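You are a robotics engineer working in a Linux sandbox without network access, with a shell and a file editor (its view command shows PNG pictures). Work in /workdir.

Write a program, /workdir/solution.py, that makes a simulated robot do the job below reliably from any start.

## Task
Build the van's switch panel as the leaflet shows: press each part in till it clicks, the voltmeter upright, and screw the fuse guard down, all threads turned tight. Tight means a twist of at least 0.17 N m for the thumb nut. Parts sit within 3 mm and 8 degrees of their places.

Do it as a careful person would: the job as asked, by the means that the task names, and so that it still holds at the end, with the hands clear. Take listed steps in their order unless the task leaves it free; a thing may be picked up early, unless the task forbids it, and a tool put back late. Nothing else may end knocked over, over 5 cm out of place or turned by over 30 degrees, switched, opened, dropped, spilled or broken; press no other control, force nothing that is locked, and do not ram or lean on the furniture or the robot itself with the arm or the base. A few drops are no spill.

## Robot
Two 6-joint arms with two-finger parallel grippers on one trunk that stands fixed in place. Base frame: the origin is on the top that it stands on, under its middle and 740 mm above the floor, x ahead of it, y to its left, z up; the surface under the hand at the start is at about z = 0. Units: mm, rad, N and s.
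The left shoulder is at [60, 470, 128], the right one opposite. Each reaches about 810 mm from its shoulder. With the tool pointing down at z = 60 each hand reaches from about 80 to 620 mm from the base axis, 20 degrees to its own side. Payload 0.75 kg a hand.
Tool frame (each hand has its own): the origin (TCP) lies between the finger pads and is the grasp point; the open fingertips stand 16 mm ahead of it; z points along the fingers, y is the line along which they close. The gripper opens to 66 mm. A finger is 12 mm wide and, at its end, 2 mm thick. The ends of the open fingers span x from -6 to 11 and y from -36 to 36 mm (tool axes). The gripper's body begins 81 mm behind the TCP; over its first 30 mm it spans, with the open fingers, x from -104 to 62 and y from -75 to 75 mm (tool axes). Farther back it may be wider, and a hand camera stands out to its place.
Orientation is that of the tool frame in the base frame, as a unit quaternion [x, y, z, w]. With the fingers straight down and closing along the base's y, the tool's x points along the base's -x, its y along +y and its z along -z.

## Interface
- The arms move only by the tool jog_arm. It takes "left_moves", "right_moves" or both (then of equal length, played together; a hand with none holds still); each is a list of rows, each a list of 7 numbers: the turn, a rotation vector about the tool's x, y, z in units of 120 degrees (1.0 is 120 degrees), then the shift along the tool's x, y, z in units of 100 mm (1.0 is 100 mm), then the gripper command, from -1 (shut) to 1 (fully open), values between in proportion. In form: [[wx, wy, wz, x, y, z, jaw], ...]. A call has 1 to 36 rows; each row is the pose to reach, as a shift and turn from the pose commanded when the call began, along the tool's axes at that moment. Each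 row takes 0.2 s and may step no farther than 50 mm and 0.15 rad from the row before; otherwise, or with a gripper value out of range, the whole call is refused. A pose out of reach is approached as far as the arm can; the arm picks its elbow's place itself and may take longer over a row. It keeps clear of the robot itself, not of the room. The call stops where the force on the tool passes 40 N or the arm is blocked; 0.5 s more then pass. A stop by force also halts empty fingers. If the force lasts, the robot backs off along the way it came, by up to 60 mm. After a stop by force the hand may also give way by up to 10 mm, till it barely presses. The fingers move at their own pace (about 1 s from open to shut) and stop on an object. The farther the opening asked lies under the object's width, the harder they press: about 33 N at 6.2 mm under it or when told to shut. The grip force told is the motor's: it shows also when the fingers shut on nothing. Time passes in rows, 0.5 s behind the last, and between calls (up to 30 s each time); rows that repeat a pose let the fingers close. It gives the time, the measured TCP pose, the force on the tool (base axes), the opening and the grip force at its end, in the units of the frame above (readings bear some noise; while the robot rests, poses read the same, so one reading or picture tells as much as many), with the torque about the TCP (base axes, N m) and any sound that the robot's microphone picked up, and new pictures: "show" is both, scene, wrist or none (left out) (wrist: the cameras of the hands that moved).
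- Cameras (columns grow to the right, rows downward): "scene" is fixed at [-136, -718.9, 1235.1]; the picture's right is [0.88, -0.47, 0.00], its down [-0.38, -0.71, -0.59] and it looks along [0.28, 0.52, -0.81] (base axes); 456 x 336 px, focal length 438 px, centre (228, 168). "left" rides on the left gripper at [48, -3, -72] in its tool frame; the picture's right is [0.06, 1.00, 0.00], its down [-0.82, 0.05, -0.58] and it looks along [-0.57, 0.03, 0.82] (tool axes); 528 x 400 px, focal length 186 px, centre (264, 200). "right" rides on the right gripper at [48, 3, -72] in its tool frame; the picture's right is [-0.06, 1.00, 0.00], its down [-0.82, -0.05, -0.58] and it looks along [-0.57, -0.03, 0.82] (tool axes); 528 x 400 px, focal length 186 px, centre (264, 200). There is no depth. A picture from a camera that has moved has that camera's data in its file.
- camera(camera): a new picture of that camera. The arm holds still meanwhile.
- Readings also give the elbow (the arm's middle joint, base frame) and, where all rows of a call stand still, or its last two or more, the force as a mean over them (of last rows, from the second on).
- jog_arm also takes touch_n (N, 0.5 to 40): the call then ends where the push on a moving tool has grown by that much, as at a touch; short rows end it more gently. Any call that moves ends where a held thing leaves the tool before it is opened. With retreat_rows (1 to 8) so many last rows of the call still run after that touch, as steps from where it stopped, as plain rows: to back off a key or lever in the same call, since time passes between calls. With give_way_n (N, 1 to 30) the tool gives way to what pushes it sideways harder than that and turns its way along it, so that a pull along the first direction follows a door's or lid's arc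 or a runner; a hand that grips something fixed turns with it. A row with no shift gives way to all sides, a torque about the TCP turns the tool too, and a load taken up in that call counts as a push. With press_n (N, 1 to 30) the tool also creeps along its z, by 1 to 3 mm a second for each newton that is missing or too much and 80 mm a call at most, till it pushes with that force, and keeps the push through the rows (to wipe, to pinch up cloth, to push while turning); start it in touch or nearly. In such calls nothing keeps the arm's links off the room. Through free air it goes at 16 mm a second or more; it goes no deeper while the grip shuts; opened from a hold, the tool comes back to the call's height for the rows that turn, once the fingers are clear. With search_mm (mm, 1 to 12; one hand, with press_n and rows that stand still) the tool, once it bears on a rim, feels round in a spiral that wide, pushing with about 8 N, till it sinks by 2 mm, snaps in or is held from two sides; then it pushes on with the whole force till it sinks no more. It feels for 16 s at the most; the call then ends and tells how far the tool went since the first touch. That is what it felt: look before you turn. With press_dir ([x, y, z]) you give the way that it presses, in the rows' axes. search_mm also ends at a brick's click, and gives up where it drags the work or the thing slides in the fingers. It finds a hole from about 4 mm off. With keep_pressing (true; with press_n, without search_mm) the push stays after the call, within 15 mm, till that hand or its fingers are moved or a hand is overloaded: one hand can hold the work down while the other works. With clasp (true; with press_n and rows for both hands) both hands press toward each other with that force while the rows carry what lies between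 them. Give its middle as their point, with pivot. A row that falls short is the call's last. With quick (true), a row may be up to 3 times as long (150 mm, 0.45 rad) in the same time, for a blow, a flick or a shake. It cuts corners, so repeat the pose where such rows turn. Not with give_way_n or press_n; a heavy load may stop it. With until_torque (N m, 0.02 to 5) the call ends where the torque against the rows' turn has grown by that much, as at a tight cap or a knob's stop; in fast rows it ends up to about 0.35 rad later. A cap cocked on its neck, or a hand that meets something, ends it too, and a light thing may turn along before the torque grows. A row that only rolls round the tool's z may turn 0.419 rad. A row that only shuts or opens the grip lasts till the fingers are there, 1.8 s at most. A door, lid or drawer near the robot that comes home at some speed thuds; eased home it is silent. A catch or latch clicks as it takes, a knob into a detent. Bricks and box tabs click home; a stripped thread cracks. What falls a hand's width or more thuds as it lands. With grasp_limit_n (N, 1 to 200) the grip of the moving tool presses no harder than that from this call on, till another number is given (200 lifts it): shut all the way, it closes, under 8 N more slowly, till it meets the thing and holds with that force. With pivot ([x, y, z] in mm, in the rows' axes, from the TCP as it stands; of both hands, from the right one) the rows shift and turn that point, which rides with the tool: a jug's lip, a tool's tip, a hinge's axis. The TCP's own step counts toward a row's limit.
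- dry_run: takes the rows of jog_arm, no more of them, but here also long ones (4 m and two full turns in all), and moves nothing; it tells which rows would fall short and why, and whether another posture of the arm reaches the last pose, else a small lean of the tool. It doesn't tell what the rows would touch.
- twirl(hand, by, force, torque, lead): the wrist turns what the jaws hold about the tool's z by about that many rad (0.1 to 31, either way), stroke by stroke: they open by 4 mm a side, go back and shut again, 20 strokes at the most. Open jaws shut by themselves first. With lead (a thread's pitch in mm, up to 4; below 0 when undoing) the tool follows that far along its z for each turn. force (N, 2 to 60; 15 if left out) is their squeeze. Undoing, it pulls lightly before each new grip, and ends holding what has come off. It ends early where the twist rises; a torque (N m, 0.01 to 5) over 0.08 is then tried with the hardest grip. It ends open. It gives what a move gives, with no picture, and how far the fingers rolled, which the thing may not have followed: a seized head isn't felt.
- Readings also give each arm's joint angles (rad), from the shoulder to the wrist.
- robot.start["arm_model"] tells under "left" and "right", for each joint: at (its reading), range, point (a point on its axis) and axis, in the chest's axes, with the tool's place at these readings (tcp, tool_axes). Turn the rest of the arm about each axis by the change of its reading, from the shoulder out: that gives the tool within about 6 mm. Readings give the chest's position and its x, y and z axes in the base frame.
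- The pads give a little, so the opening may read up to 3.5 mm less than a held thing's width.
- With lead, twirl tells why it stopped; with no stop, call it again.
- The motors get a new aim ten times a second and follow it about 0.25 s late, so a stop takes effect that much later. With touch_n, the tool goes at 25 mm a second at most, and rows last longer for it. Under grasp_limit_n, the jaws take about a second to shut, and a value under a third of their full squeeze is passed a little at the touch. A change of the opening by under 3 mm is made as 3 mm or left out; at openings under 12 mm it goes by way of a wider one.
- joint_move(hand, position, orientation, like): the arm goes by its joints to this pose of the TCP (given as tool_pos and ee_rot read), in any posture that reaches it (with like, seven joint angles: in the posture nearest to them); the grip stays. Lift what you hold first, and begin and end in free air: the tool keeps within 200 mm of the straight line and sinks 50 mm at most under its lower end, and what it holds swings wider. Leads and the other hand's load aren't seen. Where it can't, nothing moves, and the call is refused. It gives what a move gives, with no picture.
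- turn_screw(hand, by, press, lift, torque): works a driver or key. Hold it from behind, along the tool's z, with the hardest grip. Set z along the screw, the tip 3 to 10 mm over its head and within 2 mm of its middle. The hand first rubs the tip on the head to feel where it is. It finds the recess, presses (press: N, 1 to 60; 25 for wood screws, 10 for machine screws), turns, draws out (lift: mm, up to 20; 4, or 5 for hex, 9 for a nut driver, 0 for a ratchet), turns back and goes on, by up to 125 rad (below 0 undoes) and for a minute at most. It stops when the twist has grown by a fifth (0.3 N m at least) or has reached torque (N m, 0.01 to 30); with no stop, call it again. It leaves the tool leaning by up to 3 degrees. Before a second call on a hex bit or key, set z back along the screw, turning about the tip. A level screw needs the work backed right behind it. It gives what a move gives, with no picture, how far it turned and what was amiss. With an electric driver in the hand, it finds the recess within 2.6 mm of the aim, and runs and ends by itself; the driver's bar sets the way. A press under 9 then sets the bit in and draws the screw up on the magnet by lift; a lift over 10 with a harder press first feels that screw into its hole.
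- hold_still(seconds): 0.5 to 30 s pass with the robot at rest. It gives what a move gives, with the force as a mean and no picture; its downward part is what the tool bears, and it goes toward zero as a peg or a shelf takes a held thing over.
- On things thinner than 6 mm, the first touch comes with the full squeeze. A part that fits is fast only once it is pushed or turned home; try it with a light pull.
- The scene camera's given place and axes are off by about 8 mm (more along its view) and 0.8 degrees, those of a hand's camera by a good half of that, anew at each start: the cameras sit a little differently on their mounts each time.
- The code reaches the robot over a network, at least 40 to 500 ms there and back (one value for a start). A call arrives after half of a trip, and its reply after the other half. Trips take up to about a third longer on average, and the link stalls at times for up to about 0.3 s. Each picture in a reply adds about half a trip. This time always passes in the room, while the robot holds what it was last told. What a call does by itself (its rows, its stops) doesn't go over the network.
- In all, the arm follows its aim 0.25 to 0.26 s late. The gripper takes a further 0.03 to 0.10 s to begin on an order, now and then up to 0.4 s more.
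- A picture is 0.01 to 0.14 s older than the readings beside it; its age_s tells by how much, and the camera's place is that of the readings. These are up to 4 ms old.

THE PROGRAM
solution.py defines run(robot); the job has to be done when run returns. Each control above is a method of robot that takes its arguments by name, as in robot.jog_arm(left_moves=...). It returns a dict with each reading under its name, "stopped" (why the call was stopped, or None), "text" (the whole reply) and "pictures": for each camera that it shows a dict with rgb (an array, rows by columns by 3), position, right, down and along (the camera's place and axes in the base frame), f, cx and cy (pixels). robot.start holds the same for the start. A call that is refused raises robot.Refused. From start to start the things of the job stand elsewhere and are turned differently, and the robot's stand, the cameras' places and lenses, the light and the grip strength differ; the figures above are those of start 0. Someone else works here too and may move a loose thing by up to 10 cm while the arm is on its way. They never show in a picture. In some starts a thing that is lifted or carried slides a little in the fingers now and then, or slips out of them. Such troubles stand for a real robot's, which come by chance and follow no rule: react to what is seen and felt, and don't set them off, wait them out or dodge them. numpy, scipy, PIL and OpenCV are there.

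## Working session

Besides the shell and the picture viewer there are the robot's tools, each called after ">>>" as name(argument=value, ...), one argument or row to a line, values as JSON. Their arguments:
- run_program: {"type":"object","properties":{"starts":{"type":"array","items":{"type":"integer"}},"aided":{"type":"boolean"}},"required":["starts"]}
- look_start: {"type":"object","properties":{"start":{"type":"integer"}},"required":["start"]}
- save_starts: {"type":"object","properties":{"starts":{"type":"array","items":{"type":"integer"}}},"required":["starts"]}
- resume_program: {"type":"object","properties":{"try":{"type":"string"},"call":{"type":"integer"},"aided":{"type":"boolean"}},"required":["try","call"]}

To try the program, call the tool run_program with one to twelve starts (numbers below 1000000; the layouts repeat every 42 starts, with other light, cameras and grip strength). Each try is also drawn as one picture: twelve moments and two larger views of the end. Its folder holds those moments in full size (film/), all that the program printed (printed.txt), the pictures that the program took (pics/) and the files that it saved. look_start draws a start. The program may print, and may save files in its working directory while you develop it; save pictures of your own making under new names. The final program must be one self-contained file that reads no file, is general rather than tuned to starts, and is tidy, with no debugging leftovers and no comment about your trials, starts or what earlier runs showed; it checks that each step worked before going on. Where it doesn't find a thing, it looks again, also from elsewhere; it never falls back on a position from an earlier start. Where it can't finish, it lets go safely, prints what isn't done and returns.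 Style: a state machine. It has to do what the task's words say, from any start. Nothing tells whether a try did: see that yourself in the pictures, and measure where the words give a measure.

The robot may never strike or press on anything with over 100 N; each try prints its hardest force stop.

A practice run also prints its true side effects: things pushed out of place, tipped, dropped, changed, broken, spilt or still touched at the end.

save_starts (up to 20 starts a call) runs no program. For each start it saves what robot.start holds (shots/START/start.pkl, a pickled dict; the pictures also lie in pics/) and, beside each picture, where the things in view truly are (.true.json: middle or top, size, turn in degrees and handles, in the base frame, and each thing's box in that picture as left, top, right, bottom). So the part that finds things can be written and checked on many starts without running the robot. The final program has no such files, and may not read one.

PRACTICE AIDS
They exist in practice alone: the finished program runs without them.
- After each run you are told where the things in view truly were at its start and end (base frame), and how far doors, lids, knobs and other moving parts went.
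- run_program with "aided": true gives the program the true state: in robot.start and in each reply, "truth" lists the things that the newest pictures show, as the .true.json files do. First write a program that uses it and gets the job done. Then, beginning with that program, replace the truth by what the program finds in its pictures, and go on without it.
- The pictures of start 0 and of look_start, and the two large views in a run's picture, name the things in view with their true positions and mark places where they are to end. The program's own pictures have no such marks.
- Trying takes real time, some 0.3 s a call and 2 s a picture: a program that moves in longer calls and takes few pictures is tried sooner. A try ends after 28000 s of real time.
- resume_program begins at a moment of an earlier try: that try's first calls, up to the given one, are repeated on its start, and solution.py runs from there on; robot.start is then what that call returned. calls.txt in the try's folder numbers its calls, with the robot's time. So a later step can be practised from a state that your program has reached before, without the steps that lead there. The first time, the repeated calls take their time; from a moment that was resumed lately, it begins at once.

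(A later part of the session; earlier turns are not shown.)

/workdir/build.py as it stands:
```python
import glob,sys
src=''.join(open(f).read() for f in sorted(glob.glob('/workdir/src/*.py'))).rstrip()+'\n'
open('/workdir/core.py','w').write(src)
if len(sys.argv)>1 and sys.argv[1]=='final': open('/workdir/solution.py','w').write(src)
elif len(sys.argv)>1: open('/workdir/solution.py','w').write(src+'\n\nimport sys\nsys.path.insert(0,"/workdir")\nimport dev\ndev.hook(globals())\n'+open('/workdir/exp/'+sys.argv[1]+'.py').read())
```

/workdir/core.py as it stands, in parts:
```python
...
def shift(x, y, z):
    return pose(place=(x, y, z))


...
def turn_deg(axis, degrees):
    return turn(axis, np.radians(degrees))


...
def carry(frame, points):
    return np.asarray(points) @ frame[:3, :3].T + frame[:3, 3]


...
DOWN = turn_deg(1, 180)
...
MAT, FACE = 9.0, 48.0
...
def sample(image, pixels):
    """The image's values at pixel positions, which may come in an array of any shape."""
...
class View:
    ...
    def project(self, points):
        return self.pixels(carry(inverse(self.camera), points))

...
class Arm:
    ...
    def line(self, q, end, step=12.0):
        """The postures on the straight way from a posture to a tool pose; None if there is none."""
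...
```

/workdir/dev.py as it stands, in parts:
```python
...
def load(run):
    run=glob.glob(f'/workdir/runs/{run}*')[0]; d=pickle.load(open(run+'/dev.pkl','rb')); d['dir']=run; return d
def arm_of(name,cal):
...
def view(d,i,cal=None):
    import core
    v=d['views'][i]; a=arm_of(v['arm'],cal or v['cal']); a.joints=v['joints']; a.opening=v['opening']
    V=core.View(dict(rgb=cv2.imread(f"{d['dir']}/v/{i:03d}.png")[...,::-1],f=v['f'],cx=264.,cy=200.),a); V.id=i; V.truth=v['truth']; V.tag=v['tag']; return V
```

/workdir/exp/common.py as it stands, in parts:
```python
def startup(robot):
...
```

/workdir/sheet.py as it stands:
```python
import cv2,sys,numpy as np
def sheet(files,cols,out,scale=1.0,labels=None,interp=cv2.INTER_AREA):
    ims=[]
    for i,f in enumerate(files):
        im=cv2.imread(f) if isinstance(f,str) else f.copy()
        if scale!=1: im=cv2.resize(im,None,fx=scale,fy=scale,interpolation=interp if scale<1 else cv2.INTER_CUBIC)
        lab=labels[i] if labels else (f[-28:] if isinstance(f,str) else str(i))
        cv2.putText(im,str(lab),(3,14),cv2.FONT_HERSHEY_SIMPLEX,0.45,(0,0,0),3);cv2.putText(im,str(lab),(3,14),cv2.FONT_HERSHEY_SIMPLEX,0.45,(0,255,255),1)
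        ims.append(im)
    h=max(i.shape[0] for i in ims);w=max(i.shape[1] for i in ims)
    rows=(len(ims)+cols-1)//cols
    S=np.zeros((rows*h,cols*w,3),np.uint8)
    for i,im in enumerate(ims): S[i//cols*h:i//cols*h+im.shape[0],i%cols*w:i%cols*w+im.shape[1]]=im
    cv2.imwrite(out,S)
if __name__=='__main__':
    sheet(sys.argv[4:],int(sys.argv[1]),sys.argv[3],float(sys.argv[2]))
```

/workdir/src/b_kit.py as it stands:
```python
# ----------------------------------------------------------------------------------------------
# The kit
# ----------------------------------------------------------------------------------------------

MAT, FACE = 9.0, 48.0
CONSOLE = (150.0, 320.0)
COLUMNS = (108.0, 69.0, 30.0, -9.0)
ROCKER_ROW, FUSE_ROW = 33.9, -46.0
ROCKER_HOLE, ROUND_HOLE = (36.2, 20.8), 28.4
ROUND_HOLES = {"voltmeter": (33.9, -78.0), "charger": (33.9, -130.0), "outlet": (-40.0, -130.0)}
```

View /workdir/view/a.png

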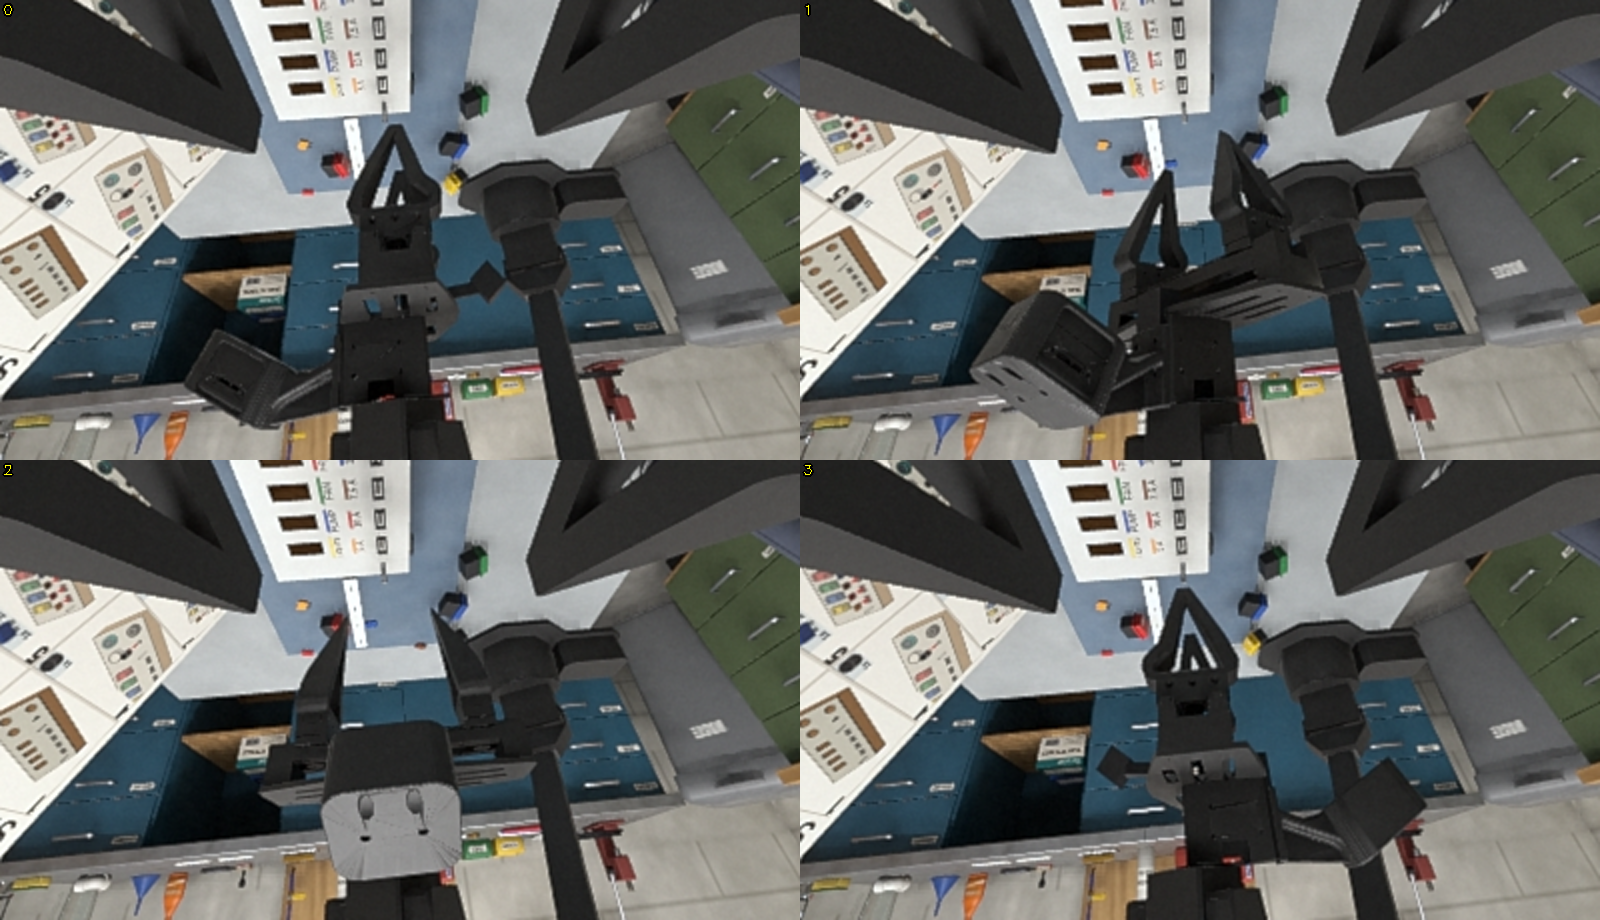

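View /workdir/view/b.png

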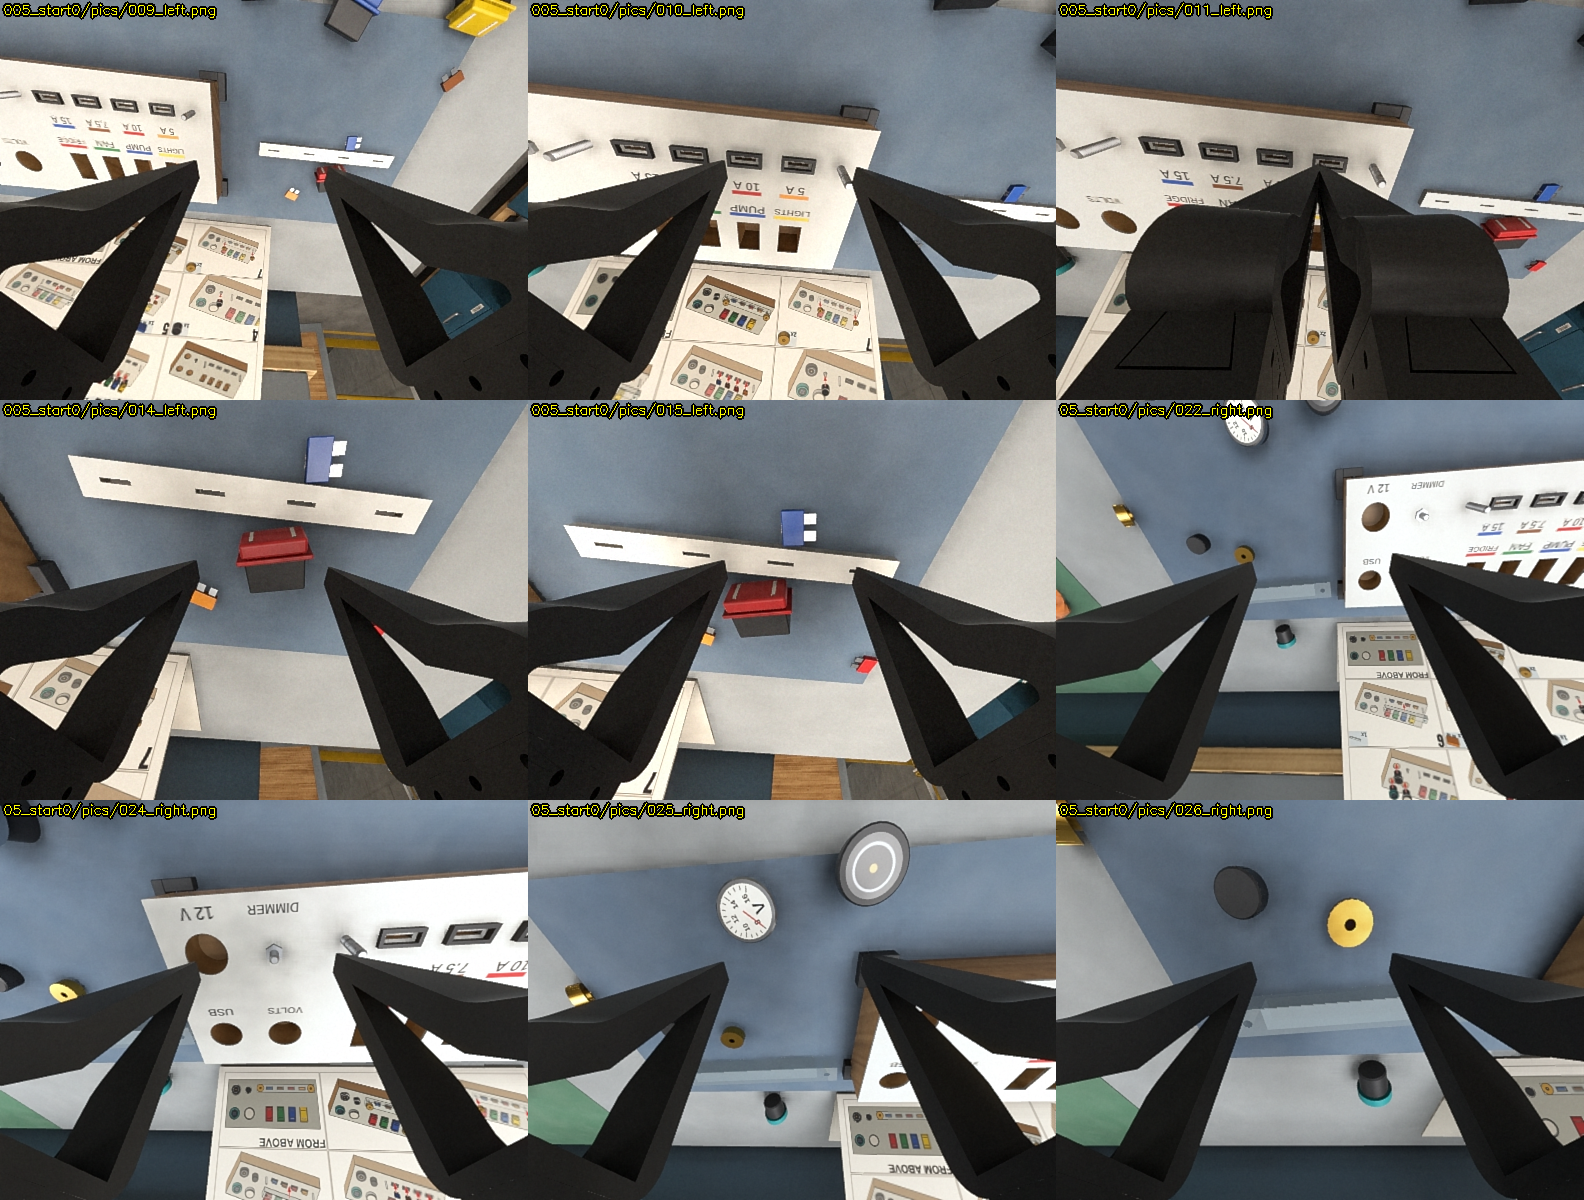

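```bash
cd /workdir; sed -i 's/^MAT, FACE = 9.0, 48.0/MAT, FACE = 9.0, 54.0/' src/b_kit.py; python3 build.py; python3 - <<'E'
import dev,cv2,numpy as np
from core import *
from sheet import sheet
d=dev.load('010')
for v in d['views']: v['cal']=d['cal'][v['arm']]; v['cal']=(v['cal'][0],v['cal'][1],v['cal'][2]+[0,0,6],v['cal'][3])
import pickle; pickle.dump(d,open(d['dir']+'/dev.pkl','wb'))
f=lambda v:cv2.imread(f"{d['dir']}/v/{v['id']:03d}.png")
ims=[];lab=[]
for v in d['views']:
    if isinstance(v['tag'],tuple) and 'guard' not in v['tag'][0]:
        V=dev.view(d,v['id']); u=V.project(np.array(v['tag'][1])).astype(int); r=25 if 'fuse' in v['tag'][0] else 45
        im=cv2.copyMakeBorder(f(v),100,100,100,100,0)[u[1]+100-r:u[1]+100+r,u[0]+100-r:u[0]+100+r]; ims.append(cv2.resize(im,(200,200),interpolation=cv2.INTER_CUBIC)); lab.append(v['id'])
sheet(ims,8,'view/b.png',labels=lab)
out=[]
for i,yaw,ax in((30,0,0),(33,-180,0),(32,-90,1)):
    V=dev.view(d,i); T=shift(-50,70,170+6)@turn_deg(2,yaw)@DOWN
    a,z=np.meshgrid(np.arange(-130,130,.5),np.arange(-180,40,.5)); P=np.stack([a*(ax==0),a*(ax==1),z],-1)
    im=(np.clip(sample(V.rgb,V.project(carry(T,P)))/255,0,1)**.6*255).astype(np.uint8)[...,::-1].copy()
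    for k in range(-120,130,20): cv2.line(im,((k+130)*2,0),((k+130)*2,440),(0,255,255) if k==0 else (0,120,120),1); cv2.putText(im,str(k),((k+130)*2-10,435),0,.35,(0,0,255))
    for k in range(-160,40,20): cv2.line(im,(0,(k+180)*2),(520,(k+180)*2),(0,255,255) if k==0 else (0,120,120),1); cv2.putText(im,str(k),(0,(k+180)*2),0,.35,(0,0,255))
    out.append(im)
sheet(out,3,'view/a.png')
E
```

```text
(no output)
```

View /workdir/view/a.png

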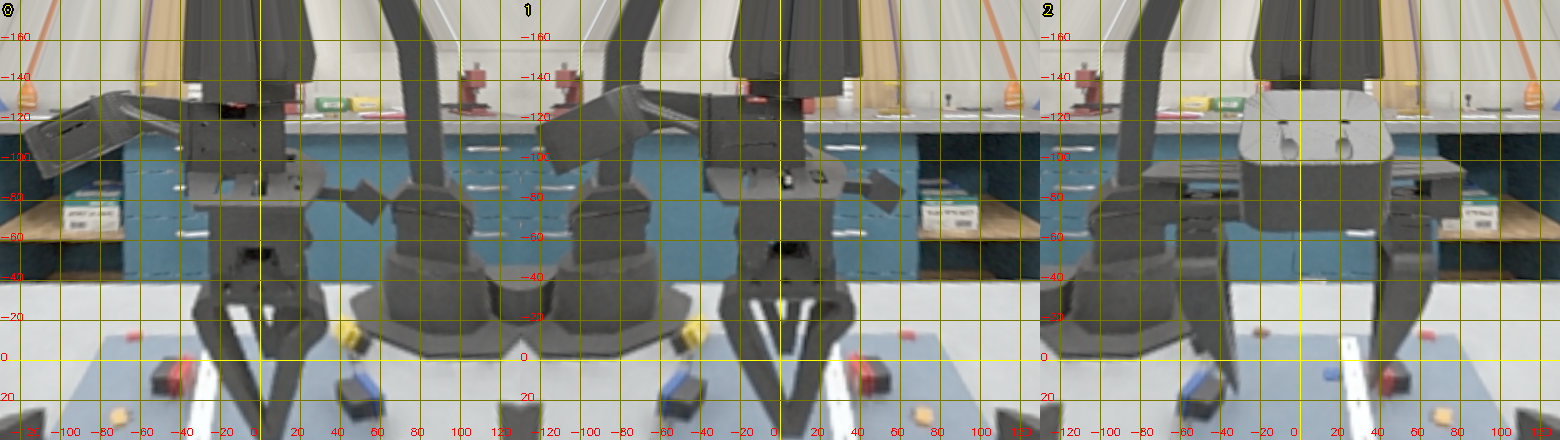

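View /workdir/view/b.png

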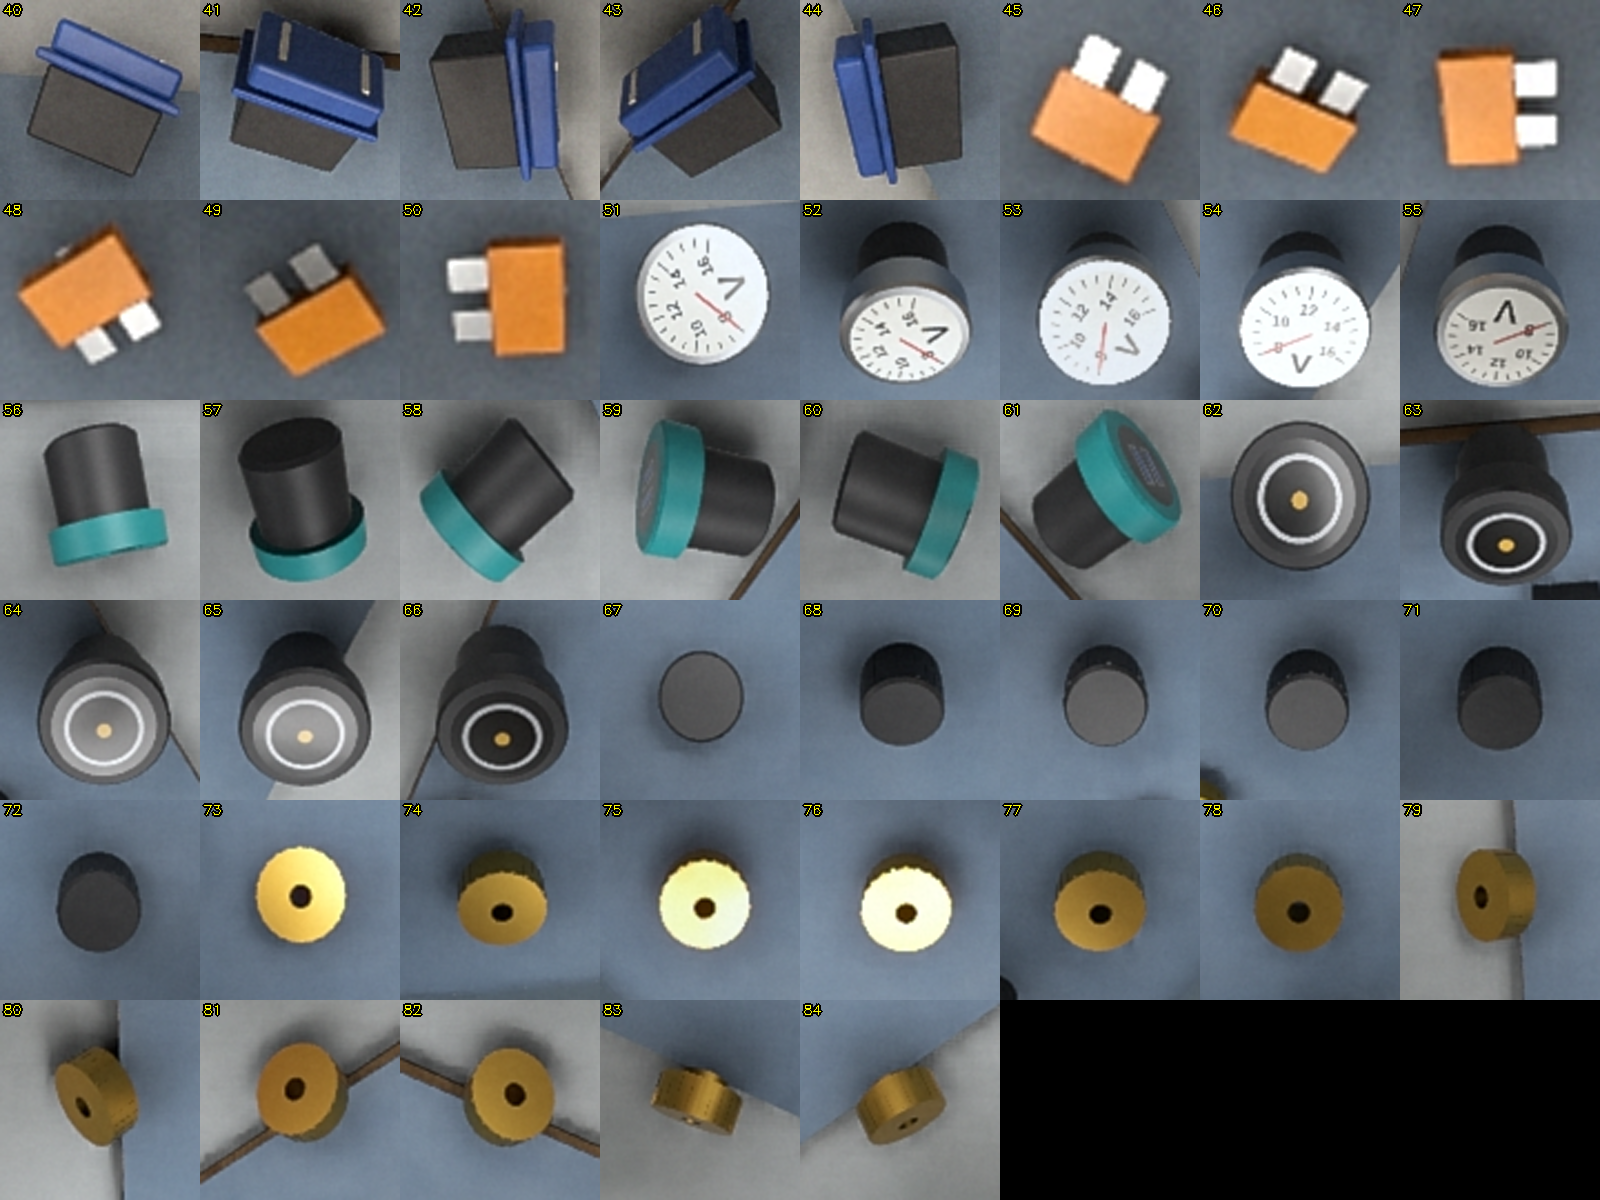

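```bash
cd /workdir
python3 - <<'E'
import dev,cv2,numpy as np
from core import *
from sheet import sheet
d=dev.load('010')
f=lambda v:cv2.imread(f"{d['dir']}/v/{v['id']:03d}.png")
ims=[cv2.resize(f(v)[20:200,130:400],None,fx=2,fy=2,interpolation=cv2.INTER_CUBIC) for v in d['views'] if isinstance(v['tag'],tuple) and 'guard' in v['tag'][0]]
ims+=[cv2.resize(f(d['views'][i])[60:240,130:400],None,fx=2,fy=2,interpolation=cv2.INTER_CUBIC) for i in(20,23,24,25,28,29)]
sheet(ims,3,'view/a.png')
E
```

```text
(no output)
```

View /workdir/view/a.png

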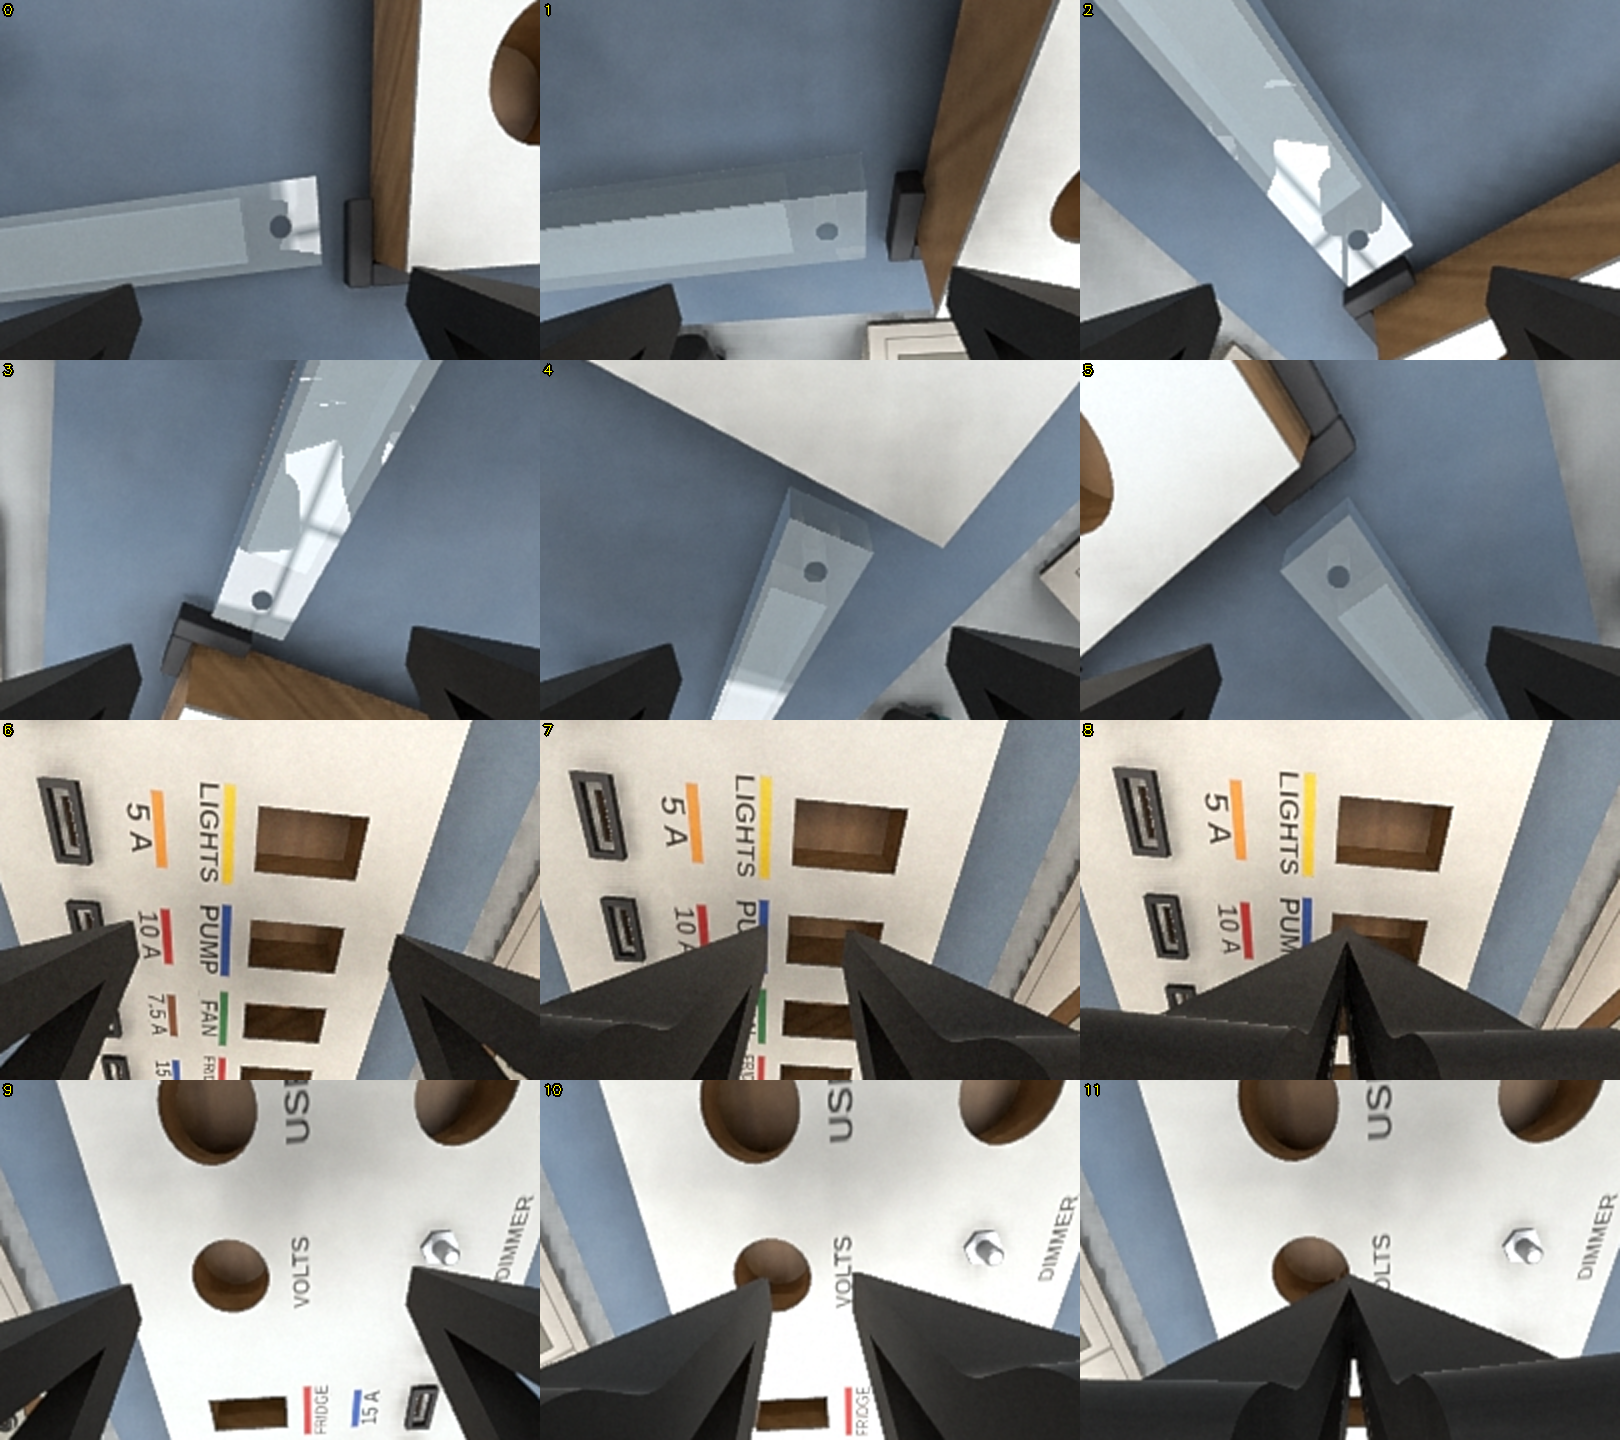

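```bash
cd /workdir && ls && wc -l src/*.py exp/*.py dev.py build.py
```

```text
__pycache__
build.py
cal1.py
cal2.py
cal3.py
con.py
core.py
dev.py
exp
geo1.py
geo2.py
kin.py
lag.py
pics
plot.py
quads.pkl
runs
sheet.py
shots
solution.py
src
start0
stats.py
templ0.png
view
xlib.py
  174 src/a_base.py
   12 src/b_kit.py
  179 src/c_view.py
  170 src/f_arm.py
   24 exp/common.py
   25 exp/geo.py
   32 dev.py
    5 build.py
  621 total
```

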